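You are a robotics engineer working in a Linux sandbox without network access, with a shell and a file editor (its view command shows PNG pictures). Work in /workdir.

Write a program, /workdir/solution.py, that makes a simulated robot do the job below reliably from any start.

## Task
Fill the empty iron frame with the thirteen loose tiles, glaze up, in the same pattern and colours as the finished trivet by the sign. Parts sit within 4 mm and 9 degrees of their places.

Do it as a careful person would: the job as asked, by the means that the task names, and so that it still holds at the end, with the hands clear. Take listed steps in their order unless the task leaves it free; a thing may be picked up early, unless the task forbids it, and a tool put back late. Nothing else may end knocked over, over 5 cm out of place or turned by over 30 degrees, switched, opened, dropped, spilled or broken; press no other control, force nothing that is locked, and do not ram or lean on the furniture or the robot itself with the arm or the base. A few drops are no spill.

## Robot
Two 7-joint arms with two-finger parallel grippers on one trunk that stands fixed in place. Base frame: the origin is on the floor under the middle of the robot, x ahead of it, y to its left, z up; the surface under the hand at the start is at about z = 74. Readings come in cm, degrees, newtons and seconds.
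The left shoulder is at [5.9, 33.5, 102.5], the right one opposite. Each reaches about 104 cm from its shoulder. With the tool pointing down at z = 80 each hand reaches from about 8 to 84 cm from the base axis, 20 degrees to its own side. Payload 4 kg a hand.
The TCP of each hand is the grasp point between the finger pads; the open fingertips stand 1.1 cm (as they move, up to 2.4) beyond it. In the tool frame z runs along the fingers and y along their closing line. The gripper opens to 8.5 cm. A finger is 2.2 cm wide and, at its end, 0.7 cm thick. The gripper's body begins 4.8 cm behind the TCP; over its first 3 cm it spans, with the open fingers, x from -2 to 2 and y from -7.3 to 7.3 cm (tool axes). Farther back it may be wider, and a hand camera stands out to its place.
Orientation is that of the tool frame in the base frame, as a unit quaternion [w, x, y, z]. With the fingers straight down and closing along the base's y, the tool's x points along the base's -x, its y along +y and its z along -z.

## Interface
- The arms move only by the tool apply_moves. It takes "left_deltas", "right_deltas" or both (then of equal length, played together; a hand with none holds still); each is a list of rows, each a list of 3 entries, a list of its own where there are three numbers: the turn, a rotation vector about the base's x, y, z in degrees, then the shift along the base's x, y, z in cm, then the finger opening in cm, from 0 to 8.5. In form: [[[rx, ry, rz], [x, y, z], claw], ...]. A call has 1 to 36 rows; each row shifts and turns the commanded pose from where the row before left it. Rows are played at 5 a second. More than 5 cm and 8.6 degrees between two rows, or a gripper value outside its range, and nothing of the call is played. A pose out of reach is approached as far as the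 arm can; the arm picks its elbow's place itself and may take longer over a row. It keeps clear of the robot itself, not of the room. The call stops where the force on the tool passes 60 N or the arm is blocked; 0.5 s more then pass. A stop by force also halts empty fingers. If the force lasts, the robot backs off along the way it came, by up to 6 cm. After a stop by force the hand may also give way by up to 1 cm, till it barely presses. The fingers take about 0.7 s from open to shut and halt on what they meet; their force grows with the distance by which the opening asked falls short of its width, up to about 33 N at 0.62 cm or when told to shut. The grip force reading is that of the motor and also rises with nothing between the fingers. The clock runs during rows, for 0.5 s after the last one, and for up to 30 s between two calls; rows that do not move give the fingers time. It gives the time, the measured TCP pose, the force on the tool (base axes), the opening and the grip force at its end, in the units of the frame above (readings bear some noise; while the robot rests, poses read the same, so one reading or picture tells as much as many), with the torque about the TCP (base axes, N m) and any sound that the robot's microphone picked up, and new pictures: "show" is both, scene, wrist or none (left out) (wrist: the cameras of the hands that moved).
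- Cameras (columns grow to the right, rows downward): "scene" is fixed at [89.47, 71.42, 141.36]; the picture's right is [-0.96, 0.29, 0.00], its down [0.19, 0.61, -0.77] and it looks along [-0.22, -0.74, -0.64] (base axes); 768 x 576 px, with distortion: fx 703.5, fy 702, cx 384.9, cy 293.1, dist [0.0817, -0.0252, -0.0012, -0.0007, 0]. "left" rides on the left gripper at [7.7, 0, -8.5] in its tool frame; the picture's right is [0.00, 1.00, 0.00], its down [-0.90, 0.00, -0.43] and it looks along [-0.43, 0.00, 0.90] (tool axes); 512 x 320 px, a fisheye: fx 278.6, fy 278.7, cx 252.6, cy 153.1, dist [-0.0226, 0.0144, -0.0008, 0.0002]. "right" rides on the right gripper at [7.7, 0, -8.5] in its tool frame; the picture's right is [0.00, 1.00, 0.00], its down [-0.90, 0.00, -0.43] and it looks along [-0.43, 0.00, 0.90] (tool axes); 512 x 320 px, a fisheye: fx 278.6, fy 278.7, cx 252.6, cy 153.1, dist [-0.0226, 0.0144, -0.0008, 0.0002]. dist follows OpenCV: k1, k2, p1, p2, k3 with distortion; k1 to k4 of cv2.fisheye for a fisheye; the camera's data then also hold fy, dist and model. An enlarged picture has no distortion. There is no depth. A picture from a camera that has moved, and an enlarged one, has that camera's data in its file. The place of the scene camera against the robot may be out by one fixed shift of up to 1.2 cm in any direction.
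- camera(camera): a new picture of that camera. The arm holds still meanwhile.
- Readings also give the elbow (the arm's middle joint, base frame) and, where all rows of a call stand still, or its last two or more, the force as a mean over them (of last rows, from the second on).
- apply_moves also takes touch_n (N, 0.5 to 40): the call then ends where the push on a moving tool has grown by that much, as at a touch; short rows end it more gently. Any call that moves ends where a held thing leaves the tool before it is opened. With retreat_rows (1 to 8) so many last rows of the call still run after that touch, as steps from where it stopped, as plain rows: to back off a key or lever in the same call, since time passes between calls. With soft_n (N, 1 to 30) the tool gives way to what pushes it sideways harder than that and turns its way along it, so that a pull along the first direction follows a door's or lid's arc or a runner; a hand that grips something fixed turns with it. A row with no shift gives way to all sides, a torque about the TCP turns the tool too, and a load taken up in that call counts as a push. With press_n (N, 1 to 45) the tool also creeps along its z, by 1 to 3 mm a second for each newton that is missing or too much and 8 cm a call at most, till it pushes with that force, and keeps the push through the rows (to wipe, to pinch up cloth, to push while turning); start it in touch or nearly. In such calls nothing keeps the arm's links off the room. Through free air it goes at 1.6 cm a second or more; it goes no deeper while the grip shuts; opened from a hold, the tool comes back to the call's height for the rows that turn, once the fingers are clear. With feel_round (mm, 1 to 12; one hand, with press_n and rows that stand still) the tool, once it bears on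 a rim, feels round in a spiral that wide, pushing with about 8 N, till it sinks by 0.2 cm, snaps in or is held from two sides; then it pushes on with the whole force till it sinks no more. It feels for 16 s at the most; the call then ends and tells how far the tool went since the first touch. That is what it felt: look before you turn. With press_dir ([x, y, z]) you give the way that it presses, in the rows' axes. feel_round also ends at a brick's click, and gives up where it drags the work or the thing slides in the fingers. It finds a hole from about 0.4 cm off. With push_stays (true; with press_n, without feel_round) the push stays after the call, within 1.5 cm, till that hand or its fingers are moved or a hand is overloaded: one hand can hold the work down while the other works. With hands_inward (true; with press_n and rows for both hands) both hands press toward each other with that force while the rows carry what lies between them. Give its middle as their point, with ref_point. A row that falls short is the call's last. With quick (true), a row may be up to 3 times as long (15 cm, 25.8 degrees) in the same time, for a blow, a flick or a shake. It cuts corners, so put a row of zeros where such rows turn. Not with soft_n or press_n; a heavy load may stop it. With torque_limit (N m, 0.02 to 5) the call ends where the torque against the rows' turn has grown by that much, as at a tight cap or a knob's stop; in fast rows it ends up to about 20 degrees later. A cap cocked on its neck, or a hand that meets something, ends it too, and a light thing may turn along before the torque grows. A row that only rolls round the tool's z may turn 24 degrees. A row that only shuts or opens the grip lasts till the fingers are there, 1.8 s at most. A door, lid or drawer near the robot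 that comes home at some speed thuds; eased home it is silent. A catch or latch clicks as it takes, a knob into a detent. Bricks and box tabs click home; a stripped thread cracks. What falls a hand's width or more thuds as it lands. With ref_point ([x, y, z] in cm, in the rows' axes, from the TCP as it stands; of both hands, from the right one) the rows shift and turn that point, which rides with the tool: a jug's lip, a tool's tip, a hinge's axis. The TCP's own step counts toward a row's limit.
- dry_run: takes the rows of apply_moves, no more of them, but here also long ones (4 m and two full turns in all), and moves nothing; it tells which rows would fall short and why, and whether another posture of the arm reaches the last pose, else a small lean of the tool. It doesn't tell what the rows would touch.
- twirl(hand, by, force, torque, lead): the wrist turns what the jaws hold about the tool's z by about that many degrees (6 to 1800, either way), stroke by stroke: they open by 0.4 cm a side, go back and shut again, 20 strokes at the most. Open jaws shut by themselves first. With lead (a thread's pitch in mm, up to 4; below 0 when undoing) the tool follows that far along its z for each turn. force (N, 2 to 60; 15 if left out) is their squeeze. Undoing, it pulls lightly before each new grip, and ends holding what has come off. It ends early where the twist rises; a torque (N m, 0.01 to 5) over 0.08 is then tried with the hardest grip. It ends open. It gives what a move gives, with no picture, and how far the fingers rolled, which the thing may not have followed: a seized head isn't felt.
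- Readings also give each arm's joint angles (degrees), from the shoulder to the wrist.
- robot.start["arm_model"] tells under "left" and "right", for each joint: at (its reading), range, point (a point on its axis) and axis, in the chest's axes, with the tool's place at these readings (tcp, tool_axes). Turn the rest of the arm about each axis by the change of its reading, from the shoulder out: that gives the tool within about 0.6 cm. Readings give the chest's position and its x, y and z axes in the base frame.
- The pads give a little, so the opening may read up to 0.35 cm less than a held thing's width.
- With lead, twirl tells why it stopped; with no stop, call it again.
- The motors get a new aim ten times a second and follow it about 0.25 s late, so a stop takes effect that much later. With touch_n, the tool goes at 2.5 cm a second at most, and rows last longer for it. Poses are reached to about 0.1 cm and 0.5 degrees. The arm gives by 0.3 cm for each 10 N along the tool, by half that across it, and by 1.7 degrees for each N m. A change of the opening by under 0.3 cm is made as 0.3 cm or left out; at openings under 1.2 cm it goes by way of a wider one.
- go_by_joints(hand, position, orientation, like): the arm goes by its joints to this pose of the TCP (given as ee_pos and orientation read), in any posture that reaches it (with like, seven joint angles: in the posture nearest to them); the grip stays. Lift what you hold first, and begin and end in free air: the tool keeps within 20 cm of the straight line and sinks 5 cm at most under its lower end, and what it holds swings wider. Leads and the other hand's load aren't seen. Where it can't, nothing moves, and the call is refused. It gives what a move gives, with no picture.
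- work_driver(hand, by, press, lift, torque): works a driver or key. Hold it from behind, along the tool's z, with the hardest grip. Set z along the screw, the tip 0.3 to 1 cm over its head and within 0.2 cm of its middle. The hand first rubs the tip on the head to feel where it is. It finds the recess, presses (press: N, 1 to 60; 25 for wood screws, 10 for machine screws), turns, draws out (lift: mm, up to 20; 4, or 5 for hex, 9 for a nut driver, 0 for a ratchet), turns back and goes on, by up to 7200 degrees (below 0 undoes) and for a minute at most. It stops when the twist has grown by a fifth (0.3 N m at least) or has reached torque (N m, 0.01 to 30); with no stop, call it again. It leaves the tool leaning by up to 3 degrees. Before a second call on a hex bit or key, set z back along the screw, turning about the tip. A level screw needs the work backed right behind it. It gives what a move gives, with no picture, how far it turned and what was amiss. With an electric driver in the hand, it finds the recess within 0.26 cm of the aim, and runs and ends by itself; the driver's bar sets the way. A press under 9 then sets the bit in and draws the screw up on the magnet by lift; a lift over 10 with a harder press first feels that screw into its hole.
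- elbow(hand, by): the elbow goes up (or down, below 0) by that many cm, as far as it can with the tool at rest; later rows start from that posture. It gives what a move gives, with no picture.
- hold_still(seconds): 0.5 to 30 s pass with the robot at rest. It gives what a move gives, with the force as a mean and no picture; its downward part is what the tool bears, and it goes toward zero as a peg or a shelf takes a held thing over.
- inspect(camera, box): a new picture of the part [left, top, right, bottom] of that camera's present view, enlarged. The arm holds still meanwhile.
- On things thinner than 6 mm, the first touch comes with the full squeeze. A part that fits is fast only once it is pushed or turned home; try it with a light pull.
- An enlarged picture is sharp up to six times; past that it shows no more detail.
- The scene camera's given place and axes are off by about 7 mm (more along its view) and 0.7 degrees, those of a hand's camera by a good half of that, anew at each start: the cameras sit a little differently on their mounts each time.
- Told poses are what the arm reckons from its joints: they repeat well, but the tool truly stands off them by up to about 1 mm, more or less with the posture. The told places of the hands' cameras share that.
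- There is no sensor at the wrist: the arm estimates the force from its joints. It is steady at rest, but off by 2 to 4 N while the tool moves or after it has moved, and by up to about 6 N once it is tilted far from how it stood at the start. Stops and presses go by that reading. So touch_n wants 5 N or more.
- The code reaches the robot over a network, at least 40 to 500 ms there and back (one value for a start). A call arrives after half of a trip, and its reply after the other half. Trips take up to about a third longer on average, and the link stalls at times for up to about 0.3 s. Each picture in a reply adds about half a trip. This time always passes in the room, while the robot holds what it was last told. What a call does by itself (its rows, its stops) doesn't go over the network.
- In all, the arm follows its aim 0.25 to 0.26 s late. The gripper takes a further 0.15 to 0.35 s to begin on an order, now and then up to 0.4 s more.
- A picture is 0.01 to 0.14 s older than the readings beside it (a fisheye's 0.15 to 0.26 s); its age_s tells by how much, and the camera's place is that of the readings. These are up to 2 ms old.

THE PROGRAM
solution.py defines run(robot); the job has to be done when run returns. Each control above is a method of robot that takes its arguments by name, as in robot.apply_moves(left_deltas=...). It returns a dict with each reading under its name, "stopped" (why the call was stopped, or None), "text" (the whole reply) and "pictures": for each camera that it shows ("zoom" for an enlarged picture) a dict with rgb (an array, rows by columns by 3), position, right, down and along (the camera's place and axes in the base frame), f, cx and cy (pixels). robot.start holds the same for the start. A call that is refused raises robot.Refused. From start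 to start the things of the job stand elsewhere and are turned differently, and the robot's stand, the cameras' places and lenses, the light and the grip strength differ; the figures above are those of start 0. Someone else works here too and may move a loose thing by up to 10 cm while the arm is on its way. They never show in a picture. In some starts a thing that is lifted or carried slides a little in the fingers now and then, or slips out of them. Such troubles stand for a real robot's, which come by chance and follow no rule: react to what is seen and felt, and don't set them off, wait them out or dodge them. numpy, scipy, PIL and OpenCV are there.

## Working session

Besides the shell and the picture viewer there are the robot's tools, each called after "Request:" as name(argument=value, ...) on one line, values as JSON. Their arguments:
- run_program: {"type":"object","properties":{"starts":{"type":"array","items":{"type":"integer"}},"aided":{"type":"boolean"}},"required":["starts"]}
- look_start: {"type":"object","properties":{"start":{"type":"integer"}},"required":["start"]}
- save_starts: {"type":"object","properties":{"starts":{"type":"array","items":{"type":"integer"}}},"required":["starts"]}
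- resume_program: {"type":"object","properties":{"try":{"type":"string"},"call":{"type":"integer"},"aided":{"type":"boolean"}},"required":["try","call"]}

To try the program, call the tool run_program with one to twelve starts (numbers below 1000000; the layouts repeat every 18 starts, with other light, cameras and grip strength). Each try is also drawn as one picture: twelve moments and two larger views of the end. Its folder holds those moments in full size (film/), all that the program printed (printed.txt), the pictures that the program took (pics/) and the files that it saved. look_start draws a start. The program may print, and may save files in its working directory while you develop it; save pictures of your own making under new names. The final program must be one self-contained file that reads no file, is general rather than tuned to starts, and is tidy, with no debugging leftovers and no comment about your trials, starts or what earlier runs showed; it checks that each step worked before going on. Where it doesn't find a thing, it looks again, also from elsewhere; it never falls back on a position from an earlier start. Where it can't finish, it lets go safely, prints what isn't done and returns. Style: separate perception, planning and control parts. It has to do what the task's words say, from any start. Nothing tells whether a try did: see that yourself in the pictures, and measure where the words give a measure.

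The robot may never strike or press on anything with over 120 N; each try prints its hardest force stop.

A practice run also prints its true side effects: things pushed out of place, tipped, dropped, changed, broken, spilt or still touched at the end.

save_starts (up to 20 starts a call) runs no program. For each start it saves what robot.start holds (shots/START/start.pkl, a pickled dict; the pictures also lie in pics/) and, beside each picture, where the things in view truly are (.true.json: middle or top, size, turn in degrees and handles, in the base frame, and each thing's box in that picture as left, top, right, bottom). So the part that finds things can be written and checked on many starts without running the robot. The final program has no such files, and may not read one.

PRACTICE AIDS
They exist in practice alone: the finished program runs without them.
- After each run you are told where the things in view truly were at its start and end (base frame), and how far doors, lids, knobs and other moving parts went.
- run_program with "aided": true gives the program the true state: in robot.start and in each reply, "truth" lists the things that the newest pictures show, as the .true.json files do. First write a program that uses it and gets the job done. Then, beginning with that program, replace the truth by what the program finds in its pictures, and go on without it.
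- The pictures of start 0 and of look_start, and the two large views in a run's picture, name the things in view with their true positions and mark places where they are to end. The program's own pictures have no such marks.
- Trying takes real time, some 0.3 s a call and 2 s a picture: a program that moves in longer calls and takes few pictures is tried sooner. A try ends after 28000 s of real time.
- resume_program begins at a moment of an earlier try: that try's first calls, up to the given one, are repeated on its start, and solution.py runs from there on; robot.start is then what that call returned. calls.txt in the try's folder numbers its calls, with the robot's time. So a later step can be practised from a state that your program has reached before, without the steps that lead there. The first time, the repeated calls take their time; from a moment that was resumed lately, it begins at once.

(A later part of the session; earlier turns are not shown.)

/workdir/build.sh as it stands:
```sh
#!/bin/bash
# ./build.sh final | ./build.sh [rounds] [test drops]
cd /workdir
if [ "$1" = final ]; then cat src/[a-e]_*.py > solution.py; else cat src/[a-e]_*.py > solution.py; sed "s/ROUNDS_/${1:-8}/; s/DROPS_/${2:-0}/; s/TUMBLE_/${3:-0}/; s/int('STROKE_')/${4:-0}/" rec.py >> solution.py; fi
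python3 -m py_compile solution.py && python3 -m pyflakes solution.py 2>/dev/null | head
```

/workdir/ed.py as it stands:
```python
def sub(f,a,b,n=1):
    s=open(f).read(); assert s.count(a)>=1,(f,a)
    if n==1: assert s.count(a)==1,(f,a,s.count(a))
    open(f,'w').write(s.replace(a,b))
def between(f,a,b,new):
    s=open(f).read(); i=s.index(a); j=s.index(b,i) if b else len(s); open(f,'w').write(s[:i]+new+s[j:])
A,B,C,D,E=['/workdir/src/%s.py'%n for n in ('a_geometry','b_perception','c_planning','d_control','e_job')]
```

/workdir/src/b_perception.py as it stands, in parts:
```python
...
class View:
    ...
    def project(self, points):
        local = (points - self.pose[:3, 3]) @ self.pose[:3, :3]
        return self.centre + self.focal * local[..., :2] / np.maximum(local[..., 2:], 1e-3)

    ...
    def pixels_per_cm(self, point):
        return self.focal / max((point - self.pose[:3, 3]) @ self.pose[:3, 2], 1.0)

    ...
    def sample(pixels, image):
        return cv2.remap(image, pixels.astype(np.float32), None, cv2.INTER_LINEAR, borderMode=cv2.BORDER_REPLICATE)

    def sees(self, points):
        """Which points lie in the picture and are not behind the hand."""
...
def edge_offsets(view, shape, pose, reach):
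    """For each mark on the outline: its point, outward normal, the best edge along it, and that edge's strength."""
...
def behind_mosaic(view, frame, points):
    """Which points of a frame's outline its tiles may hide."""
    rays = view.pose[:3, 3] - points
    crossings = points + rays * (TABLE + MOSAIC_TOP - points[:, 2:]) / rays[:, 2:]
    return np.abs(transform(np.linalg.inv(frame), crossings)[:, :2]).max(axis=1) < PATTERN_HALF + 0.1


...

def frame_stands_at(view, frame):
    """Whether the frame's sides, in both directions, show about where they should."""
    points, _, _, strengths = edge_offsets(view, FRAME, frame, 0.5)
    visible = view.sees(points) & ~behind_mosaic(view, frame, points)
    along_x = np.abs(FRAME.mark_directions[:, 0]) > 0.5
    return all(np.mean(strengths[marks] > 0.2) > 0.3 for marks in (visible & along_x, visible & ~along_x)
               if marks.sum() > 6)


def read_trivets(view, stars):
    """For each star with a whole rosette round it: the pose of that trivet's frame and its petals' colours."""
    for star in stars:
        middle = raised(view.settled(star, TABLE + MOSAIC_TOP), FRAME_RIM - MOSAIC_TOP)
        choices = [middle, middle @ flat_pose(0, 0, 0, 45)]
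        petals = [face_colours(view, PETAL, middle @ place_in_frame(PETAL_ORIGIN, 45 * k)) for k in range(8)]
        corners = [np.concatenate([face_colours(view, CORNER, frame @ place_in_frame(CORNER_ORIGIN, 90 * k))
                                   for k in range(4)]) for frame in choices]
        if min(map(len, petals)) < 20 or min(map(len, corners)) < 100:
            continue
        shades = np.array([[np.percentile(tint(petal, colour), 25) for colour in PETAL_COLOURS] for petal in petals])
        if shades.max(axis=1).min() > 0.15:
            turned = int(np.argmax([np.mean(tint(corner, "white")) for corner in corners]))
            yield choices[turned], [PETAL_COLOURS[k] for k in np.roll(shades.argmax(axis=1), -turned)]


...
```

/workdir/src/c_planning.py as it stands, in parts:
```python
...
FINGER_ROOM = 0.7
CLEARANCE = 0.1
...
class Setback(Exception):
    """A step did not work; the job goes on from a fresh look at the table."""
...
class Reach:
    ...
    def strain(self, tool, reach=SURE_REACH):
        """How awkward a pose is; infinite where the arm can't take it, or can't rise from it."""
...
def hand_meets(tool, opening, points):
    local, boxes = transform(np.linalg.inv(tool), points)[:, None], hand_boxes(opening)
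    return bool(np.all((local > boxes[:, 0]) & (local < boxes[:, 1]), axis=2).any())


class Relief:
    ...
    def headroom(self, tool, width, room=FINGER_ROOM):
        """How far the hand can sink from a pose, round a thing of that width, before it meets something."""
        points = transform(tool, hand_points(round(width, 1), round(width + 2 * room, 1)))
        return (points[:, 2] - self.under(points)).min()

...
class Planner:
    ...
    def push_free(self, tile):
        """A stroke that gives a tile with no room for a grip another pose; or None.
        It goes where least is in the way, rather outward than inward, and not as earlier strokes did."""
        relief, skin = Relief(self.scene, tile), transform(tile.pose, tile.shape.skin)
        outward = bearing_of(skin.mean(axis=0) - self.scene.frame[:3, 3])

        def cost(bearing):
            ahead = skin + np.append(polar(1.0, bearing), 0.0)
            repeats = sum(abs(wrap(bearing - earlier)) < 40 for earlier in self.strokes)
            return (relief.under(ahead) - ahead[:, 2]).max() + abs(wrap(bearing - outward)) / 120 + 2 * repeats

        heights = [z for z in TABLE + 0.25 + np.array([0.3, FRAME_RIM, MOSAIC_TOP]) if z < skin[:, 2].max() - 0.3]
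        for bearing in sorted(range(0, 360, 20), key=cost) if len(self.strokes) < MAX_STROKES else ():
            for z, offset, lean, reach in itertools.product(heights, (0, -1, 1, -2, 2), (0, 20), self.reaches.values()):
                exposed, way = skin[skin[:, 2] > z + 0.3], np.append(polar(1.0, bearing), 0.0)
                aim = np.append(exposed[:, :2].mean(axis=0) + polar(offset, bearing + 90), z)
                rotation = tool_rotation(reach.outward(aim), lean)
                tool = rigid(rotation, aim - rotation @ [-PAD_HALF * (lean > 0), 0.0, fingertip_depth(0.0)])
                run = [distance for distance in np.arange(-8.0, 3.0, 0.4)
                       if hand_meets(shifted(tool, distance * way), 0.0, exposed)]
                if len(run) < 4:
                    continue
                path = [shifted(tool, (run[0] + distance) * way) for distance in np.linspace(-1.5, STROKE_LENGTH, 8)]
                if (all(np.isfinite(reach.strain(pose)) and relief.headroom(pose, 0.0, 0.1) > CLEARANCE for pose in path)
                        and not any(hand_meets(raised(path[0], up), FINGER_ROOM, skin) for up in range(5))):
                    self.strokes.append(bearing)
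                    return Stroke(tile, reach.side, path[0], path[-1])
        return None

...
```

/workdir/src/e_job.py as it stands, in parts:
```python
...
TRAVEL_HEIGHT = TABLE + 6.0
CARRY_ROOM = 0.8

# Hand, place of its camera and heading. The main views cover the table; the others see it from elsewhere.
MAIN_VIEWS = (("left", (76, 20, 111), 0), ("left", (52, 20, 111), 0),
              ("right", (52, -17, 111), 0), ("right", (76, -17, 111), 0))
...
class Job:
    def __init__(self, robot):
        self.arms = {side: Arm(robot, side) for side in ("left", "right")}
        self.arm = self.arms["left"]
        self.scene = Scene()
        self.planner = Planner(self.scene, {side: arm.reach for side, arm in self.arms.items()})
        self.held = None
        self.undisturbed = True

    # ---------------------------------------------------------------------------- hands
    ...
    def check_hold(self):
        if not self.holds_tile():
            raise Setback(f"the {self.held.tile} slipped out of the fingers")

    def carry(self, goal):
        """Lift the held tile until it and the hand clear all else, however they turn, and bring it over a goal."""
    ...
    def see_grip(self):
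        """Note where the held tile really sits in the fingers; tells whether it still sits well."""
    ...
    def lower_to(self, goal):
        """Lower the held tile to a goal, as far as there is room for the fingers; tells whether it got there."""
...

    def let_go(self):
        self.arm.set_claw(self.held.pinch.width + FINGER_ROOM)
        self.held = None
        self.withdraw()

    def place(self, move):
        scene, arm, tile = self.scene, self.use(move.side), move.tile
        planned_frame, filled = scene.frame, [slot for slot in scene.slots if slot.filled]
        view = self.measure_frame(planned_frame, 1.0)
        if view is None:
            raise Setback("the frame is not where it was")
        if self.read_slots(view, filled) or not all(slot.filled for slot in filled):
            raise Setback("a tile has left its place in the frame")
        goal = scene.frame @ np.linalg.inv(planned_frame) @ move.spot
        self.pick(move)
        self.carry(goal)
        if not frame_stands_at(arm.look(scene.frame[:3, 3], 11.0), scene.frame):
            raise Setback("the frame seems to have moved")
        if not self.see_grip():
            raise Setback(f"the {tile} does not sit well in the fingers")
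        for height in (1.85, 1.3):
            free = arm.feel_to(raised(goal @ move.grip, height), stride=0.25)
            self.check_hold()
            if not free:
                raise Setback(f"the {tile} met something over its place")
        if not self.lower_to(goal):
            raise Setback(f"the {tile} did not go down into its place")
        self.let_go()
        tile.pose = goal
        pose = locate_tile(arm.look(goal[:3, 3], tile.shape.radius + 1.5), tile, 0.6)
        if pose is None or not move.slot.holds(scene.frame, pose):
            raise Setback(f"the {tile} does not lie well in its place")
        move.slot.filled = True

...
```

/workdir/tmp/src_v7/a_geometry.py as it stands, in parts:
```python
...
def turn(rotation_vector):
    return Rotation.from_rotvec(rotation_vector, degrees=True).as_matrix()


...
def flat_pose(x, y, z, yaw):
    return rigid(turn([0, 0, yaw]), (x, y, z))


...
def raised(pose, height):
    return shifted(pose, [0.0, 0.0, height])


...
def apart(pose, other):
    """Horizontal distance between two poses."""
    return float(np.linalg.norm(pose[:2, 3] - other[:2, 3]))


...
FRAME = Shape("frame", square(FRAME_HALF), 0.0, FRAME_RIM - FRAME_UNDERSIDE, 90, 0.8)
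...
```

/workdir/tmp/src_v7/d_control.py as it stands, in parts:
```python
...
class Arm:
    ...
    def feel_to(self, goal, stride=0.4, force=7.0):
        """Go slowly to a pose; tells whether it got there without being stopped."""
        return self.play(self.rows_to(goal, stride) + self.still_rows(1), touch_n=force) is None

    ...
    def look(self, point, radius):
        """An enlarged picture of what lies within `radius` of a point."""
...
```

```bash
cd /workdir && cp -r src tmp/src_v8 && cat > tmp/edit_a.py <<'EOF'
from ed import *
between(B,'def frame_stands_at','def read_trivets','''def frame_stands_at(view, frame):
    """Whether the frame's sides, in both directions, show about where they should. In deep shade they needn't show."""
    points, normals, _, strengths = edge_offsets(view, FRAME, frame, 0.5)
    beside = view.project(points) + 0.7 * view.pixels_per_cm(frame[:3, 3]) * normals
    lit = view.sample(beside[None], view.rgb)[0].mean(axis=1) > 0.4 * np.percentile(view.rgb, 85)
    telling = view.sees(points) & ~behind_mosaic(view, frame, points) & (lit | (strengths > 0.2))
    along_x = np.abs(FRAME.mark_directions[:, 0]) > 0.5
    return all(np.mean(strengths[marks] > 0.2) > 0.3 for marks in (telling & along_x, telling & ~along_x)
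               if marks.sum() > 6)


''')
sub(E,'''CARRY_ROOM = 0.8
''','''CARRY_ROOM = 0.8
# Shifts, in a tile's frame, with which it is offered to its slot in turn.
NUDGES = ((0.0, 0.0), (0.0, 0.2), (0.0, -0.2), (0.2, 0.0), (-0.2, 0.0))
''')
sub(E,'''        self.held = None
        self.undisturbed = True
''','''        self.held = self.doubted_frame = None
        self.undisturbed = True
''')
sub(E,'''    def let_go(self):
''','''    def insert(self, goal):
        """Feel the held tile down past its neighbours to a goal in the frame; tells whether it got there."""
        for height in (1.85, 1.3):
            free = self.arm.feel_to(raised(goal @ self.held.grip, height), stride=0.25)
            self.check_hold()
            if not free:
                return False
        return self.lower_to(goal)

    def check_frame(self):
        """Make sure that the frame has stayed put. A doubt that a new measurement dispelled isn't raised again."""
        frame = self.scene.frame
        dispelled = self.doubted_frame is not None and apart(frame, self.doubted_frame) < 0.5
        if not dispelled and not frame_stands_at(self.arm.look(frame[:3, 3], 11.0), frame):
            self.doubted_frame = frame
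            raise Setback("the frame seems to have moved")

    def let_go(self):
''')
between(E,'''        if not frame_stands_at(arm.look(scene.frame[:3, 3], 11.0), scene.frame):''','''        self.let_go()
        tile.pose = goal''','''        self.check_frame()
        for nudge in NUDGES:
            if not self.see_grip():
                raise Setback(f"the {tile} does not sit well in the fingers")
            if self.insert(goal @ flat_pose(*nudge, 0, 0)):
                break
            self.carry(goal)
        else:
            raise Setback(f"the {tile} did not go down into its place")
''')
sub(C,'''                if (all(np.isfinite(reach.strain(pose)) and relief.headroom(pose, 0.0, 0.1) > CLEARANCE for pose in path)
                        and not any(hand_meets(raised(path[0], up), FINGER_ROOM, skin) for up in range(5))):
''','''                if (all(np.isfinite(reach.strain(pose)) for pose in path)
                        and all(relief.headroom(pose, 0.0, 0.1) > CLEARANCE for pose in path)
                        and not any(hand_meets(raised(path[0], up), FINGER_ROOM, skin) for up in range(5))):
''')
EOF
PYTHONPATH=. python3 tmp/edit_a.py && awk 'length>120 {print FILENAME":"FNR}' src/*.py; cat rec.py; ./build.sh 20 2 0.35 1; ls runs | tail -30
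```

```text
import pickle as _pickle, sys as _sys, time as _time
_log_file=open('log.txt','w')
def _log(*a):
    _log_file.write(' '.join(str(x) for x in a)+'\n'); _log_file.flush()
def _desc(p): return 'None' if p is None else '(%.2f %.2f %.2f yaw %.1f tilt %.1f)'%(*p[:3,3],yaw_of(p),tilt_of(p))
def _hlr(t): return '%.0f/%.0f/%.0f'%(heading_of(t),np.degrees(np.arctan2(t[2,0],-t[2,2])),-np.degrees(np.arcsin(t[2,1])))
class _Recorder:
    def __init__(self, robot):
        self._r=robot; self.start=robot.start; self.Refused=robot.Refused; self.shots=0; self.last=robot.start; self.n=0; self.truth=None
    def __getattr__(self, name):
        def call(**kw):
            rep=getattr(self._r,name)(**kw); self.n+=1; self.truth=rep.get('truth')
            f=_sys._getframe(1); chain=[]; goal=None
            while f and len(chain)<7:
                chain.append(f.f_code.co_name)
                if f.f_code.co_name=='feel_to': goal=f.f_locals['goal']
                if f.f_code.co_name=='travel': goal=f.f_locals['goal']
                f=f.f_back
            arm=_sys._getframe(1).f_locals.get('self'); chain=chain[1:]
            if name=='inspect':
                p=dict(rep['pictures']['zoom']); p.update(cam=kw['camera'],box=kw['box'],call=self.n,chain=chain,truth=rep.get('truth'),prev={k:v for k,v in self.last.items() if k not in('pictures','truth','text','arm_model')})
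                p['mount']=arm.mount; p['lift']=arm.lift; p['tool']=arm.tool
                p['rgb']=cv2.imencode('.png',p['rgb'])[1]
                with open('shots.pkl','ab') as out: _pickle.dump(p,out)
                _log(f'  [{self.n}] picture {self.shots} {"<".join(chain[1:3]) if chain[1]=="look_down" else chain[1]} f={p["f"]:.0f}'); self.shots+=1
            else:
                self.last=rep
                side=arm.side; err=''
                if goal is not None:
                    w,x,y,z=rep[side+'_orientation']; R=Rotation.from_quat([x,y,z,w]).as_matrix()
                    err='err %s %s'%(np.round(np.array(rep[side+'_ee_pos'])+[0,0,arm.lift]-goal[:3,3],2).tolist(),np.round(turn_vector(R@goal[:3,:3].T),1).tolist())
                err+=' J%s'%np.round(rep[side+'_joint angles']).astype(int)[[2,4,5,6]].tolist()
                notes=[l for l in rep['text'].split('\n') if not l.startswith(('left_','right_','chest','clock')) and 'joints allow' not in l and l.strip()]
                _log(f'  [{self.n}] t={rep.get("clock")} {"<".join(chain[1:3])} {side[0]} {np.round(rep.get(side+"_ee_pos"),1).tolist()} {err} w={rep.get(side+"_width")} F={rep.get(side+"_wrist_force")}', ' | '.join(n[:110] for n in notes))
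            return rep
        return call
def _wrap(name,show):
    f=globals()[name]
    def g(*a,**k):
        r=f(*a,**k); _log('    '+name,show(r,a)); return r
    globals()[name]=g
_fit=fit_outline; _fits=[]
def fit_outline(*a,**k):
    r=_fit(*a,**k); _fits.append('%.2f/%.2f'%(r.support,r.seen))
    return r
def _take():
    s=' '.join(_fits); _fits.clear(); return s
_wrap('locate_tile',lambda r,a:f'{a[1]} {_desc(r)} from {_desc(a[1].pose)} {_take()}')
_wrap('match_solid',lambda r,a:f'{a[1]} {_desc(r[0].pose)} ratio {r[0].score:.2f} area {r[1]:.1f} from {_desc(a[1].pose)}')
_glance=glance_at_slot
def glance_at_slot(view,frame,slot):
    r=_glance(view,frame,slot); s=_take()
    if r=='unclear' or (r=='bare')==slot.filled: _log('    glance',slot.colour,_desc(frame@slot.place),r,'was filled' if slot.filled else 'was open',s)
    return r
_wrap('locate_frame',lambda r,a:f'{_desc(r)} from {_desc(a[1])} {_take()}')
_wrap('solve_mount',lambda r,a:f'{np.round(r[0][:3,3],2)} {np.round(turn_vector(r[0][:3,:3]),2)} worst {r[1]:.1f}')
_next=Planner.next_move
def _next_move(self,side):
    m=_next(self,side)
    if isinstance(m,Stroke): _log('MOVE STROKE',m.tile,_desc(m.tile.pose),m.side,np.round(m.start[:3,3],1),np.round(m.end[:3,3],1),'tips %.2f'%hand_bottom(m.start,0))
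    elif m: _log('MOVE',m.tile,_desc(m.tile.pose),m.side,'hlr %s'%_hlr(m.tile.pose@m.grip),'w %.2f'%m.pinch.width,'cost %.1f'%m.cost,'SLOT' if m.slot else 'ASIDE '+_hlr(m.spot@m.grip),_desc(m.spot))
    else: _log('NO MOVE; askew',sum(s.askew for s in self.scene.slots),'open',len(self.scene.open_slots()),'loose',[str(t)+_desc(t.pose) for t in self.scene.loose])
    return m
Planner.next_move=_next_move
_survey=Job.survey
def _survey2(self):
    _log('SURVEY'); _survey(self); s=self.scene
    _log('SURVEYED frame',_desc(s.frame),'trivet',_desc(s.trivet),'open',len(s.open_slots()),'loose',len(s.loose),'unseen',[c for _,c in s.unseen()],'odd',[str(t)+_desc(t.pose) for t in s.loose if tilt_of(t.pose)>1 or t.pose[2,3]>75.7])
Job.survey=_survey2
_print=print
def print(*a):
    _log('PRINT',*a); _print(*a)
MAX_ROUNDS=int('ROUNDS_')
DROPS=int('DROPS_'); TUMBLE=float('TUMBLE_')
_carry=Job.carry; _rng=None; _dropped=set()
def _carry2(self,goal):
    global _rng
    if _rng is None: _rng=np.random.default_rng(int(self.arms['left'].lens['f']*1000)+int(self.scene.frame[0,3]*10))
    _carry(self,goal)
    move=self.held
    if DROPS and move.slot and len(_dropped)<DROPS and move.slot not in _dropped and _rng.random()<max(DROPS,2.2)/11:
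        _dropped.add(move.slot)
        way=move.tile.pose[:2,3]-goal[:2,3]; way/=np.linalg.norm(way)
        far=next(d for d in np.arange(0,30,.2) if not within_frame(self.scene.frame,shifted(goal,[*(d*way),0]),2.0))
        off=way*far*_rng.random()
        tool=shifted(self.arm.tool,[*off,0])@flat_pose(0,0,0,_rng.normal()*2*np.linalg.norm(off))
        if _rng.random()<TUMBLE:
            self.arm.travel(raised(tool,5))
            tool=rigid(tool_rotation(-70*self.arm.sign,82),[tool[0,3]-3,tool[1,3],84.5])
            _log('TUMBLE')
        self.arm.travel(tool)
        self.arm.set_claw(move.pinch.width+1.0); self.arm.play(self.arm.still_rows(3))
        _log('TESTDROP',move.tile,'off',np.round(off,1),'at',_desc(self.arm.tool@np.linalg.inv(move.grip)))
        raise Setback('test drop')
Job.carry=_carry2
_aside=Planner.set_aside; _stroked=set()
def _aside2(self,tile):
    if int('STROKE_') and self.scene.is_astray(tile) and len(_dropped) not in _stroked:
        _stroked.add(len(_dropped))
        if self.push_free(tile):
            self.strokes.pop(); return None
    return _aside(self,tile)
Planner.set_aside=_aside2
_mf=Job.find_frame
def _mf2(self,tour):
    r=_mf(self,tour)
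    t=self.arm.robot.truth or []
    _log('TRUTH odd',[(x['name'],x['centre'],x['yaw'],x['tilt']) for x in t if 'tile' in x['name'] and (x['tilt']>2 or min(abs(x['centre'][2]-z) for z in (74.8,76.2))>.15)])
    return r
Job.find_frame=_mf2
_run=run
def run(robot):
    _run(_Recorder(robot))
014_start1004
014_start1005
014_start1006
014_start1007
014_start1008
014_start1009
014_start1010
014_start1011
015_start2012
015_start2013
015_start2014
015_start2015
015_start2016
015_start2017
015_start2018
015_start2019
015_start2020
015_start2021
015_start2022
015_start2023
016_start120
016_start121
016_start122
016_start123
016_start124
016_start125
017_start123
017_start125
017_start126
017_start127
```

Request:
run_program(starts=[125,127], aided=true)

```text
start 125: the program ran to its end; ended at 1546 s after 597 calls; force stops 0; side effects: none; picture: runs/018_start125/film.png
truly, at the start (base frame, cm): empty iron frame middle [63.3, 5.6, 75.1], turned -89.0 degrees; star tile middle [76.3, -4.9, 74.8], turned 31.0 degrees; green petal tile middle [59.9, 19.4, 74.8], turned 19.0 degrees; green petal tile middle [74.8, -17.5, 74.8], turned 16.0 degrees; green petal tile middle [76.6, 30.1, 74.8], turned -175.0 degrees; green petal tile middle [51.1, -7.4, 74.8], turned 129.0 degrees; blue petal tile middle [60.7, -10.6, 74.8], turned 77.0 degrees; blue petal tile middle [77.7, 23.3, 74.8], turned -68.0 degrees; blue petal tile middle [53.3, -15.0, 74.8], turned 65.0 degrees; blue petal tile middle [69.8, 21.8, 74.8], turned 71.0 degrees; corner tile middle [55.9, 36.7, 74.8], turned 90.0 degrees; corner tile middle [69.7, -28.6, 74.8], turned -146.0 degrees; corner tile middle [77.9, 6.6, 74.8], turned -3.0 degrees; corner tile middle [83.8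, -21.7, 74.8], turned 153.0 degrees
truly, at the end (base frame, cm): empty iron frame middle [63.4, 5.5, 75.1], turned -89.0 degrees; star tile middle [63.3, 5.6, 76.2], turned 46.0 degrees; green petal tile middle [68.0, 5.6, 76.2], turned 6.0 degrees; green petal tile middle [63.4, 1.1, 76.2], turned -89.0 degrees; green petal tile middle [58.9, 5.4, 76.2], turned -178.0 degrees; green petal tile middle [63.3, 10.2, 76.2], turned 91.0 degrees; blue petal tile middle [60.0, 2.2, 76.2], turned -134.0 degrees; blue petal tile middle [66.6, 2.3, 76.2], turned -43.0 degrees; blue petal tile middle [60.0, 8.7, 76.2], turned 135.0 degrees; blue petal tile middle [66.5, 9.0, 76.2], turned 46.0 degrees; corner tile middle [59.8, 9.0, 76.2], turned 91.0 degrees; corner tile middle [67.1, 2.0, 76.2], turned -89.0 degrees; corner tile middle [66.8, 9.3, 76.2], turned 1.0 degrees; corner tile middle [59.8, 2.0, 76.2], turned -179.0 degrees
Setback: test drop.
Setback: test drop.
Done: all thirteen tiles are in place.

start 127: the program ran to its end; ended at 1667 s after 678 calls; force stops 0; side effects: none; picture: runs/018_start127/film.png
truly, at the start (base frame, cm): empty iron frame middle [64.3, 5.0, 75.1], turned -77.0 degrees; star tile middle [87.0, -3.0, 74.8], turned 78.0 degrees; green petal tile middle [59.6, 22.1, 74.8], turned 24.0 degrees; green petal tile middle [69.6, -21.9, 74.8], turned -9.0 degrees; green petal tile middle [76.0, 30.3, 74.8], turned -148.0 degrees; green petal tile middle [61.9, -11.5, 74.8], turned 86.0 degrees; blue petal tile middle [68.6, -10.6, 74.8], turned 52.0 degrees; blue petal tile middle [67.0, 32.6, 74.8], turned -61.0 degrees; blue petal tile middle [53.2, -15.4, 74.8], turned 95.0 degrees; blue petal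 tile middle [69.1, 21.9, 74.8], turned 76.0 degrees; corner tile middle [57.1, 34.7, 74.8], turned 117.0 degrees; corner tile middle [56.5, -28.5, 74.8], turned 175.0 degrees; corner tile middle [79.1, 11.6, 74.8], turned 2.0 degrees; corner tile middle [83.6, -19.5, 74.8], turned 103.0 degrees
truly, at the end (base frame, cm): empty iron frame middle [64.3, 5.0, 75.1], turned -77.0 degrees; star tile middle [64.2, 5.0, 76.2], turned 102.0 degrees; green petal tile middle [59.6, 22.1, 74.8], turned 24.0 degrees; green petal tile middle [69.6, -21.9, 74.8], turned -9.0 degrees; green petal tile middle [76.0, 30.3, 74.8], turned -148.0 degrees; green petal tile middle [61.9, -11.5, 74.8], turned 86.0 degrees; blue petal tile middle [66.8, 8.9, 76.2], turned 60.0 degrees; blue petal tile middle [67.0, 32.6, 74.8], turned -61.0 degrees; blue petal tile middle [56.9, -9.8, 74.8], turned 118.0 degrees; blue petal tile middle [69.2, 21.9, 74.8], turned 76.0 degrees; corner tile middle [68.5, 2.4, 76.2], turned -78.0 degrees; corner tile middle [61.5, 1.0, 76.2], turned -168.0 degrees; corner tile middle [67.0, 9.2, 76.2], turned 14.0 degrees; corner tile middle [60.0, 7.8, 76.2], turned 102.0 degrees
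Setback: test drop.
Setback: a tile has left its place in the frame.
Setback: test drop.
Setback: the right arm was stopped: stopped in row 8 (right hand): the held thing left the tool; the commanded pose is now the measured one.
Setback: a tile has left its place in the frame.
Setback: a tile has left its place in the frame.
Setback: a tile has left its place in the frame.
Setback: a tile has left its place in the frame.
Setback: a tile has left its place in the frame.
Setback: a tile has left its place in the frame.
Setback: a tile has left its place in the frame.
Setback: a tile has left its place in the frame.
Setback: a tile has left its place in the frame.
Setback: a tile has left its place in the frame.
Setback: a tile has left its place in the frame.
Not done. Not in place: white corner, green petal, green petal, blue petal, green petal, blue petal, green petal, blue petal.
```

```bash
cd /workdir && grep -v '^  \[' runs/018_start127/log.txt | cut -c1-190 | awk '/TESTDROP/{c++} c>=1' | head -120
```

```text
TESTDROP white corner off [ 2.7 -3.1] at (60.28 7.67 82.85 yaw 159.9 tilt 61.8)
PRINT Setback: test drop.
SURVEY
    locate_frame (64.31 5.08 76.30 yaw 12.3 tilt 0.0) from (64.27 5.10 76.30 yaw 12.4 tilt 0.0) 1.00/1.00 1.00/1.00 1.00/1.00 1.00/1.00
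TRUTH odd [('corner tile', [62.6, 7.3, 78.8], 156.0, 90)]
    glance blue (60.56 7.48 77.00 yaw 147.3 tilt 0.0) unclear was open 0.14/1.00
    locate_tile blue petal None from (60.56 7.48 77.00 yaw 147.3 tilt 0.0) 0.32/1.00 0.14/1.00 0.43/1.00 0.32/1.00 0.36/1.00 0.54/1.00 0.46/1.00 0.36/1.00 0.43/1.00 0.46/1.00 0.14/1.00 0.36/
    locate_tile white corner None from (61.82 9.01 75.60 yaw 161.0 tilt 0.0) 0.24/1.00 0.52/1.00 0.24/1.00 0.48/1.00 0.43/1.00 0.21/1.00 0.29/1.00 0.28/1.00 0.53/1.00 0.48/1.00 0.45/1.00
    locate_tile white corner None from (60.42 11.61 75.60 yaw -29.3 tilt 0.0) 0.05/1.00 0.36/1.00 0.40/1.00 0.31/1.00 0.33/1.00 0.24/1.00 0.28/1.00 0.36/1.00 0.28/1.00 0.29/1.00 0.24/1.00
    locate_tile white corner None from (66.60 -9.37 75.60 yaw 99.5 tilt 0.0) 0.22/1.00 0.38/1.00 0.36/1.00 0.36/0.97 0.57/1.00 0.26/1.00 0.48/1.00 0.33/1.00 0.45/1.00 0.40/0.95 0.31/1.00
    locate_tile white corner None from (62.82 12.81 75.60 yaw 87.8 tilt 0.0) 0.09/1.00 0.28/1.00 0.28/1.00 0.33/1.00 0.29/1.00 0.31/1.00 0.24/1.00 0.29/1.00 0.33/1.00 0.31/1.00 0.28/1.00
    match_solid white corner (61.08 7.07 77.56 yaw 155.9 tilt 91.8) ratio 0.96 area 11.1 from (61.84 7.52 77.00 yaw 0.0 tilt 0.0)
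SURVEYED frame (64.31 5.08 76.30 yaw 12.3 tilt 0.0) trivet (94.43 11.01 76.30 yaw 73.1 tilt 0.0) open 12 loose 12 unseen [] odd ['white corner(61.08 7.07 77.56 yaw 155.9 tilt 91.8)']
MOVE STROKE white corner (61.08 7.07 77.56 yaw 155.9 tilt 91.8) left [65.7  3.9 78.9] [61.5  7.5 78.9] tips 76.55
SURVEY
    locate_frame (64.25 5.05 76.30 yaw 12.6 tilt 0.0) from (64.31 5.08 76.30 yaw 12.3 tilt 0.0) 0.97/1.00 0.97/1.00 0.97/1.00 0.97/1.00
TRUTH odd [('corner tile', [61.0, 9.1, 78.8], 162.0, 90)]
    locate_tile white corner None from (60.05 10.62 75.60 yaw 166.8 tilt 0.0) 0.16/1.00 0.52/1.00 0.16/1.00 0.36/1.00 0.34/1.00 0.45/1.00 0.48/1.00 0.53/1.00 0.28/1.00 0.48/1.00 0.41/1.00
    locate_tile white corner None from (66.58 -9.28 75.60 yaw 99.5 tilt 0.0) 0.24/1.00 0.36/1.00 0.41/1.00 0.35/0.95 0.50/0.93 0.57/1.00 0.29/0.97 0.53/1.00 0.33/1.00 0.38/1.00 0.28/1.00
    locate_tile white corner None from (83.18 7.72 75.60 yaw -105.4 tilt 0.0) 0.41/1.00 0.41/1.00 0.40/1.00 0.47/1.00 0.52/1.00 0.50/1.00 0.52/1.00 0.55/1.00 0.57/1.00 0.40/1.00 0.55/1.00
    locate_tile white corner None from (57.85 11.42 75.60 yaw -26.3 tilt 0.0) 0.14/1.00 0.36/1.00 0.14/1.00 0.28/1.00 0.28/1.00 0.31/1.00 0.29/1.00 0.29/1.00 0.24/1.00 0.29/1.00 0.36/1.00
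    match_solid white corner (59.47 8.71 77.54 yaw 162.0 tilt 90.9) ratio 0.94 area 11.1 from (60.21 9.23 77.00 yaw 0.0 tilt 0.0)
SURVEYED frame (64.25 5.05 76.30 yaw 12.6 tilt 0.0) trivet (94.47 11.07 76.30 yaw 73.1 tilt 0.0) open 12 loose 12 unseen [] odd ['white corner(59.47 8.71 77.54 yaw 162.0 tilt 90.9)']
MOVE white corner (59.47 8.71 77.54 yaw 162.0 tilt 90.9) left hlr -108/-20/-0 w 1.93 cost 2.3 ASIDE -63/50/0 (48.00 6.00 76.26 yaw -153.2 tilt 20.9)
SURVEY
    locate_frame (64.26 5.06 76.30 yaw 12.6 tilt 0.0) from (64.25 5.05 76.30 yaw 12.6 tilt 0.0) 1.00/1.00 1.00/1.00 1.00/1.00 1.00/1.00
TRUTH odd []
    locate_tile white corner (48.37 5.04 75.60 yaw -156.2 tilt 0.0) from (48.28 5.03 75.60 yaw -155.1 tilt 0.0) 1.00/1.00 1.00/1.00 1.00/1.00 1.00/1.00
SURVEYED frame (64.26 5.06 76.30 yaw 12.6 tilt 0.0) trivet (94.62 11.14 76.30 yaw 73.1 tilt 0.0) open 12 loose 12 unseen [] odd []
MOVE white corner (55.48 35.43 75.60 yaw 117.1 tilt 0.0) left hlr 27/0/-0 w 1.93 cost 0.4 SLOT (67.89 10.79 77.00 yaw 12.6 tilt 0.0)
    locate_frame (64.22 5.02 76.30 yaw 12.6 tilt 0.0) from (64.26 5.06 76.30 yaw 12.6 tilt 0.0) 1.00/1.00 1.00/1.00 1.00/1.00 1.00/1.00
    locate_tile white corner (55.22 35.25 75.60 yaw 117.2 tilt 0.0) from (55.48 35.43 75.60 yaw 117.1 tilt 0.0) 1.00/1.00 1.00/1.00 1.00/1.00 1.00/1.00
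    locate_tile white corner (67.79 10.56 79.42 yaw 12.2 tilt 0.0) from (67.84 10.69 79.42 yaw 12.7 tilt 0.3) 0.83/0.60 0.83/0.60 0.83/0.60 0.89/0.62 0.86/0.60 0.79/0.59 0.79/0.59 0.83/0.60 
    locate_tile white corner (67.90 10.66 77.00 yaw 13.1 tilt 0.0) from (67.86 10.75 77.00 yaw 12.6 tilt 0.0) 1.00/0.71 1.00/0.71 1.00/0.71 1.00/0.71
MOVE white corner (48.37 5.04 75.60 yaw -156.2 tilt 0.0) left hlr 24/0/-0 w 1.93 cost 0.4 SLOT (58.49 8.66 77.00 yaw 102.6 tilt 0.0)
    locate_frame (64.22 5.04 76.30 yaw 12.6 tilt 0.0) from (64.22 5.02 76.30 yaw 12.6 tilt 0.0) 1.00/1.00 1.00/1.00 1.00/1.00 1.00/1.00
    glance white (67.86 10.77 77.00 yaw 12.6 tilt 0.0) bare was filled 
PRINT Setback: a tile has left its place in the frame.
SURVEY
    locate_frame (64.24 5.04 76.30 yaw 12.6 tilt 0.0) from (64.22 5.04 76.30 yaw 12.6 tilt 0.0) 1.00/1.00 1.00/1.00 1.00/1.00 1.00/1.00
TRUTH odd []
    locate_tile white corner (67.91 10.68 77.00 yaw 13.1 tilt 0.0) from (67.77 10.59 77.40 yaw 12.6 tilt 0.0) 1.00/1.00 1.00/1.00 1.00/1.00 1.00/1.00
    locate_tile white corner (67.89 10.56 77.00 yaw 13.0 tilt 0.0) from (67.91 10.68 77.00 yaw 13.1 tilt 0.0) 1.00/1.00 1.00/1.00 1.00/1.00 1.00/1.00
SURVEYED frame (64.24 5.04 76.30 yaw 12.6 tilt 0.0) trivet (94.72 11.13 76.30 yaw 73.1 tilt 0.0) open 12 loose 12 unseen [] odd ['white corner(67.89 10.56 77.00 yaw 13.0 tilt 0.0)']
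MOVE white corner (67.89 10.56 77.00 yaw 13.0 tilt 0.0) left hlr 13/0/-0 w 1.93 cost 1.7 ASIDE -19/0/-0 (50.00 18.00 75.60 yaw -19.4 tilt 0.0)
    locate_tile white corner (67.89 10.65 77.00 yaw 13.0 tilt 0.0) from (67.89 10.56 77.00 yaw 13.0 tilt 0.0) 1.00/1.00 1.00/1.00 1.00/1.00 1.00/1.00
    locate_tile white corner (50.01 17.85 79.40 yaw -19.8 tilt 0.0) from (50.00 18.01 79.40 yaw -19.6 tilt 0.3) 0.97/1.00 0.97/1.00 0.97/1.00 0.97/1.00
SURVEY
    locate_frame (64.24 5.02 76.30 yaw 12.6 tilt 0.0) from (64.24 5.04 76.30 yaw 12.6 tilt 0.0) 1.00/1.00 1.00/1.00 1.00/1.00 1.00/1.00
TRUTH odd []
SURVEYED frame (64.24 5.02 76.30 yaw 12.6 tilt 0.0) trivet (94.47 11.06 76.30 yaw 73.1 tilt 0.0) open 12 loose 12 unseen [] odd []
MOVE white corner (48.44 4.88 75.60 yaw -155.1 tilt 0.0) right hlr 25/0/-0 w 1.93 cost 0.9 SLOT (58.50 8.66 77.00 yaw 102.6 tilt 0.0)
    locate_frame (64.28 5.10 76.30 yaw 12.3 tilt 0.0) from (64.24 5.02 76.30 yaw 12.6 tilt 0.0) 1.00/1.00 1.00/1.00 1.00/1.00 1.00/1.00
    locate_tile white corner (48.34 5.06 75.60 yaw -156.2 tilt 0.0) from (48.44 4.88 75.60 yaw -155.1 tilt 0.0) 1.00/1.00 1.00/1.00 1.00/1.00 1.00/1.00
    locate_tile white corner (58.56 8.86 79.38 yaw 102.3 tilt 0.0) from (58.54 8.75 79.38 yaw 102.2 tilt 0.2) 0.88/0.59 0.88/0.59 0.88/0.59 0.88/0.59
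    locate_tile white corner (58.56 8.78 77.00 yaw 102.2 tilt 0.0) from (58.57 8.76 77.00 yaw 102.3 tilt 0.0) 1.00/0.78 1.00/0.78 1.00/0.78 1.00/0.78
MOVE white corner (50.04 18.08 75.60 yaw -17.6 tilt 0.0) left hlr -18/0/-0 w 1.93 cost 0.1 SLOT (67.95 10.81 77.00 yaw 12.3 tilt 0.0)
    locate_frame (64.22 5.06 76.30 yaw 12.6 tilt 0.0) from (64.28 5.10 76.30 yaw 12.3 tilt 0.0) 1.00/1.00 1.00/1.00 1.00/1.00 1.00/1.00
    glance white (58.49 8.70 77.00 yaw 102.6 tilt 0.0) unclear was filled 1.00/1.00
    locate_tile white corner (58.44 8.74 77.00 yaw 102.4 tilt 0.0) from (58.49 8.70 77.00 yaw 102.6 tilt 0.0) 1.00/1.00 1.00/1.00 1.00/1.00 1.00/1.00
    locate_tile white corner (58.48 8.79 77.00 yaw 102.5 tilt 0.0) from (58.44 8.74 77.00 yaw 102.4 tilt 0.0) 1.00/1.00 1.00/1.00 1.00/1.00 1.00/1.00
    locate_tile white corner (50.07 17.97 75.60 yaw -19.1 tilt 0.0) from (50.04 18.08 75.60 yaw -17.6 tilt 0.0) 1.00/1.00 1.00/1.00 1.00/1.00 1.00/1.00
TESTDROP white corner off [-5.4  2.2] at (62.28 12.72 79.48 yaw 1.3 tilt 0.2)
PRINT Setback: test drop.
SURVEY
    locate_frame (64.23 5.06 76.30 yaw 12.6 tilt 0.0) from (64.22 5.06 76.30 yaw 12.6 tilt 0.0) 0.97/1.00 0.97/1.00 0.97/1.00 0.97/1.00
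TRUTH odd [('corner tile', [60.9, 12.7, 76.8], 11.0, 44)]
    locate_tile white corner (61.78 14.43 76.64 yaw 10.2 tilt 44.5) from (62.25 14.19 75.60 yaw 17.6 tilt 0.0) 0.48/1.00 0.62/1.00 0.55/1.00 1.00/1.00 0.76/1.00 1.00/1.00 0.86/1.00 1.00/1.00
SURVEYED frame (64.23 5.06 76.30 yaw 12.6 tilt 0.0) trivet (94.41 11.21 76.30 yaw 73.1 tilt 0.0) open 11 loose 11 unseen [] odd ['white corner(61.78 14.43 76.64 yaw 10.2 tilt 44.5)']
MOVE STROKE white corner (61.78 14.43 76.64 yaw 10.2 tilt 44.5) right [64.6  7.4 79.2] [63.6 12.8 79.2] tips 76.53
SURVEY
    locate_frame (64.27 5.12 76.30 yaw 12.4 tilt 0.0) from (64.23 5.06 76.30 yaw 12.6 tilt 0.0) 1.00/1.00 1.00/1.00 1.00/1.00 1.00/1.00
TRUTH odd [('corner tile', [60.6, 14.5, 77.4], 13.0, 77)]
    locate_tile white corner None from (66.48 -9.32 75.60 yaw 99.5 tilt 0.0) 0.22/1.00 0.38/1.00 0.40/1.00 0.46/0.97 0.35/0.95 0.50/1.00 0.52/1.00 0.34/1.00 0.41/1.00 0.35/0.95 0.31/1.00
    locate_tile white corner None from (64.20 15.24 77.40 yaw 32.0 tilt 0.0) 0.12/1.00 0.21/1.00 0.28/1.00 0.57/1.00 0.57/1.00 0.50/1.00 0.53/1.00 0.47/1.00 0.38/1.00 0.59/1.00 0.40/1.00
    locate_tile white corner None from (83.08 7.48 75.60 yaw -105.4 tilt 0.0) 0.26/1.00 0.29/1.00 0.31/1.00 0.34/1.00 0.24/1.00 0.36/1.00 0.33/1.00 0.24/1.00 0.28/1.00 0.33/1.00 0.22/1.00
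    locate_tile white corner None from (70.18 13.68 75.60 yaw 2.9 tilt 0.0) 0.26/1.00 0.16/1.00 0.26/1.00 0.09/1.00 0.10/1.00 0.14/1.00 0.14/1.00 0.16/1.00 0.12/1.00 0.12/1.00 0.16/1.00
    match_solid white corner (61.56 15.79 76.45 yaw 12.6 tilt 76.4) ratio 0.84 area 8.5 from (61.44 14.82 77.00 yaw 0.0 tilt 0.0)
SURVEYED frame (64.27 5.12 76.30 yaw 12.4 tilt 0.0) trivet (94.42 11.12 76.30 yaw 73.1 tilt 0.0) open 11 loose 11 unseen [] odd ['white corner(61.56 15.79 76.45 yaw 12.6 tilt 76.4)']
MOVE white corner (61.56 15.79 76.45 yaw 12.6 tilt 76.4) left hlr -77/0/0 w 1.93 cost 1.8 ASIDE -124/-50/-0 (50.00 18.00 76.65 yaw -34.4 tilt 26.4)
SURVEY
    locate_frame (64.20 5.05 76.30 yaw 12.6 tilt 0.0) from (64.27 5.12 76.30 yaw 12.4 tilt 0.0) 1.00/1.00 1.00/1.00 1.00/1.00 1.00/1.00
TRUTH odd []
    locate_tile white corner (49.74 17.51 75.60 yaw -33.7 tilt 0.0) from (49.74 17.58 75.60 yaw -32.2 tilt 0.0) 1.00/1.00 1.00/1.00 1.00/1.00 1.00/1.00
SURVEYED frame (64.20 5.05 76.30 yaw 12.6 tilt 0.0) trivet (94.54 11.11 76.30 yaw 73.1 tilt 0.0) open 11 loose 11 unseen [] odd []
MOVE white corner (80.33 13.12 75.60 yaw 2.9 tilt 0.0) left hlr 3/12/-0 w 1.93 cost 2.1 SLOT (67.84 10.78 77.00 yaw 12.6 tilt 0.0)
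    locate_frame (64.24 5.06 76.30 yaw 12.6 tilt 0.0) from (64.20 5.05 76.30 yaw 12.6 tilt 0.0) 1.00/1.00 1.00/1.00 1.00/1.00 1.00/1.00
    glance white (58.51 8.70 77.00 yaw 102.6 tilt 0.0) unclear was filled 1.00/1.00
    locate_tile white corner (58.43 8.74 77.00 yaw 102.4 tilt 0.0) from (58.51 8.70 77.00 yaw 102.6 tilt 0.0) 1.00/1.00 1.00/1.00 1.00/1.00 1.00/1.00
    locate_tile white corner (58.42 8.75 77.00 yaw 102.4 tilt 0.0) from (58.43 8.74 77.00 yaw 102.4 tilt 0.0) 1.00/1.00 1.00/1.00 1.00/1.00 1.00/1.00
    locate_tile white corner (80.26 12.95 75.60 yaw 2.2 tilt 0.0) from (80.33 13.12 75.60 yaw 2.9 tilt 0.0) 1.00/1.00 1.00/1.00 1.00/1.00 1.00/1.00
    locate_tile white corner (67.95 10.75 79.44 yaw 12.1 tilt 0.0) from (67.90 10.84 79.44 yaw 12.6 tilt 0.2) 0.86/1.00 0.86/1.00 0.84/1.00 0.84/1.00
    locate_tile white corner (67.82 10.79 77.00 yaw 13.6 tilt 0.0) from (67.87 10.80 77.00 yaw 12.6 tilt 0.0) 1.00/1.00 1.00/1.00 1.00/1.00 1.00/1.00
MOVE white corner (49.74 17.51 75.60 yaw -33.7 tilt 0.0) right hlr 56/8/-0 w 1.93 cost 0.7 SLOT (69.97 1.43 77.00 yaw -77.4 tilt 0.0)
    locate_frame (64.29 5.08 76.30 yaw 12.3 tilt 0.0) from (64.24 5.06 76.30 yaw 12.6 tilt 0.0) 1.00/1.00 1.00/1.00 1.00/1.00 1.00/1.00
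    locate_tile white corner (49.82 17.57 75.60 yaw -33.9 tilt 0.0) from (49.74 17.51 75.60 yaw -33.7 tilt 0.0) 1.00/1.00 1.00/1.00 1.00/1.00 1.00/1.00
    locate_tile white corner (70.02 1.39 79.43 yaw -77.7 tilt 0.0) from (69.99 1.34 79.43 yaw -77.6 tilt 0.2) 0.93/1.00 0.93/1.00 0.91/1.00 0.95/1.00
    locate_tile white corner (70.01 1.47 77.00 yaw -78.2 tilt 0.0) from (70.00 1.41 77.00 yaw -77.7 tilt 0.0) 1.00/1.00 1.00/1.00 1.00/1.00 1.00/1.00
MOVE yellow star (86.93 -2.88 75.60 yaw 33.8 tilt 0.0) right hlr 11/35/-0 w 5.43 cost 3.1 ASIDE 13/35/-0 (62.00 -20.00 75.60 yaw 36.0 tilt 0.0)
    locate_tile yellow star (87.01 -2.94 75.60 yaw 33.1 tilt 0.0) from (86.93 -2.88 75.60 yaw 33.8 tilt 0.0) 1.00/1.00 1.00/1.00 1.00/1.00 1.00/1.00
    locate_tile yellow star (62.03 -19.94 79.40 yaw 36.1 tilt 0.0) from (62.04 -19.95 79.40 yaw 35.9 tilt 0.2) 1.00/1.00 1.00/1.00 0.97/1.00 0.97/1.00
MOVE yellow star (62.00 -20.00 75.60 yaw 36.0 tilt 0.0) right hlr 13/4/-0 w 5.43 cost 0.4 SLOT (64.29 5.08 77.00 yaw 57.3 tilt 0.0)
    locate_frame (64.29 5.07 76.30 yaw 12.3 tilt 0.0) from (64.29 5.08 76.30 yaw 12.3 tilt 0.0) 1.00/1.00 1.00/1.00 1.00/1.00 1.00/1.00
    locate_tile yellow star (61.99 -19.98 75.60 yaw 36.0 tilt 0.0) from (62.00 -20.00 75.60 yaw 36.0 tilt 0.0) 1.00/1.00 1.00/1.00 1.00/1.00 1.00/1.00
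    locate_tile yellow star (64.33 5.14 79.39 yaw 57.7 tilt 0.0) from (64.30 5.10 79.39 yaw 57.5 tilt 0.2) 1.00/1.00 0.56/1.00 1.00/1.00 1.00/1.00 1.00/1.00
    locate_tile yellow star (64.23 5.03 77.00 yaw 57.1 tilt 0.0) from (64.29 5.07 77.00 yaw 57.3 tilt 0.0) 1.00/1.00 1.00/1.00 1.00/1.00 1.00/1.00
MOVE blue petal (53.24 -15.26 75.60 yaw 97.6 tilt 0.0) right hlr -60/-0/-0 w 3.66 cost 0.6 SLOT (61.89 1.32 77.00 yaw -122.7 tilt 0.0)
    locate_frame (64.28 5.11 76.30 yaw 12.4 tilt 0.0) from (64.29 5.07 76.30 yaw 12.3 tilt 0.0) 1.00/1.00 1.00/1.00 1.00/1.00 1.00/1.00
    locate_tile blue petal (53.20 -15.43 75.60 yaw 94.6 tilt 0.0) from (53.24 -15.26 75.60 yaw 97.6 tilt 0.0) 1.00/1.00 1.00/1.00 1.00/1.00 1.00/1.00
PRINT Setback: the right arm was stopped: stopped in row 8 (right hand): the held thing left the tool; the commanded pose is now the measured one.
SURVEY
    locate_frame (64.29 5.10 76.30 yaw 12.3 tilt 0.0) from (64.28 5.11 76.30 yaw 12.4 tilt 0.0) 1.00/1.00 1.00/1.00 1.00/1.00 1.00/1.00
TRUTH odd []
    locate_tile blue petal (57.06 -9.81 75.60 yaw 118.2 tilt 0.0) from (57.04 -9.66 75.60 yaw 115.9 tilt 0.0) 1.00/1.00 1.00/1.00 0.43/1.00 1.00/1.00 1.00/1.00
SURVEYED frame (64.29 5.10 76.30 yaw 12.3 tilt 0.0) trivet (94.47 11.07 76.30 yaw 73.1 tilt 0.0) open 8 loose 8 unseen [] odd []
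MOVE blue petal (68.54 -10.73 75.60 yaw 54.9 tilt 0.0) right hlr 32/12/-0 w 3.66 cost 1.0 SLOT (66.69 8.85 77.00 yaw 57.3 tilt 0.0)
    locate_frame (64.31 5.08 76.30 yaw 12.3 tilt 0.0) from (64.29 5.10 76.30 yaw 12.3 tilt 0.0) 1.00/1.00 1.00/1.00 1.00/1.00 1.00/1.00
    locate_tile blue petal (68.57 -10.59 75.60 yaw 51.9 tilt 0.0) from (68.54 -10.73 75.60 yaw 54.9 tilt 0.0) 1.00/1.00 1.00/1.00 0.25/1.00 1.00/1.00 1.00/1.00
    locate_tile blue petal (66.62 8.81 79.41 yaw 56.9 tilt 0.0) from (66.65 8.81 79.41 yaw 57.1 tilt 0.1) 1.00/1.00 1.00/1.00 1.00/1.00 1.00/1.00
    locate_tile blue petal (66.81 8.91 77.00 yaw 59.3 tilt 0.0) from (66.71 8.82 77.00 yaw 57.3 tilt 0.0) 1.00/1.00 1.00/1.00 0.29/1.00 1.00/1.00 1.00/1.00
```

```bash
cd /workdir && grep -n -B2 'bare was filled' runs/018_start127/log.txt | grep -E 'picture|bare' | cut -c1-140 | head -12; cat t61.py | head -40; ls -la runs/018_start127 | head
```

```text
261-  [210] picture 68 look_down<measure_frame f=365
263:    glance white (67.86 10.77 77.00 yaw 12.6 tilt 0.0) bare was filled 
621-  [484] picture 150 look_down<measure_frame f=366
623:    glance white (67.89 10.78 77.00 yaw 12.6 tilt 0.0) bare was filled 
649-  [502] picture 158 look_down<measure_frame f=367
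651:    glance white (67.87 10.76 77.00 yaw 12.6 tilt 0.0) bare was filled 
684-  [524] picture 168 look_down<measure_frame f=366
686:    glance white (67.89 10.74 77.00 yaw 12.6 tilt 0.0) bare was filled 
720-  [547] picture 178 look_down<measure_frame f=365
722:    glance white (67.88 10.76 77.00 yaw 12.6 tilt 0.0) bare was filled 
748-  [565] picture 186 look_down<measure_frame f=367
750:    glance white (67.87 10.77 77.00 yaw 12.6 tilt 0.0) bare was filled 
from t38 import *
def new(view,frame,ratio):
    points, normals, _, strengths = edge_offsets(view, FRAME, frame, 0.5)
    beside = view.project(points) + 0.7 * view.pixels_per_cm(frame[:3, 3]) * normals
    lit = view.sample(beside[None], view.rgb)[0].mean(axis=1) > ratio * np.percentile(view.rgb, 85)
    telling = view.sees(points) & ~behind_mosaic(view, frame, points) & (lit | (strengths > 0.2))
    along_x = np.abs(FRAME.mark_directions[:, 0]) > 0.5
    return all(np.mean(strengths[marks] > 0.2) > 0.3 for marks in (telling & along_x, telling & ~along_x) if marks.sum() > 6)
rng=np.random.default_rng(0); T=collections.defaultdict(list)
for f in sorted(glob.glob('runs/01[2367]_*/log.txt'))[int(sys.argv[1])::2]:
    run=f.split('/')[1]; S=shots(run); fr=None; first=True
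    for l in open(f):
        m=re.search(r'locate_frame \((\S+) (\S+) (\S+) yaw (\S+)',l)
        if m: fr=flat_pose(*map(float,m.groups())); first=True
        m=re.search(r'picture (\d+) place f=',l)
        if m and first:
            first=False; v=view_of(dec(S[int(m.group(1))]))
            for name,d in (('same',0),('2cm',2),('6cm',6)):
                p=shifted(fr,[*polar(d,rng.random()*360),0])
                T[name].append([not frame_stands_at(v,p)]+[not new(v,p,r) for r in (.4,.55,.7)])
for k,v in T.items(): print(k,len(v),'alarms old/.4/.55/.7',np.sum(v,0))
total 62396
drwxr-xr-x  4 agent agent     4096 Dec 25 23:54 .
drwxr-xr-x 98 agent agent     4096 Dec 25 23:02 ..
-rw-r--r--  1 agent agent    15514 Jan  1  1970 calls.txt
drwxr-xr-x  2 agent agent     4096 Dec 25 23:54 film
-rw-r--r--  1 agent agent  1572020 Jan  1  1970 film.png
-rw-r--r--  1 agent agent   100311 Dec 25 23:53 log.txt
drwxr-xr-x  2 agent agent    20480 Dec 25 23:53 pics
-rw-r--r--  1 agent agent      895 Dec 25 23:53 printed.txt
-rw-r--r--  1 agent agent 62055104 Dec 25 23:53 shots.pkl
```

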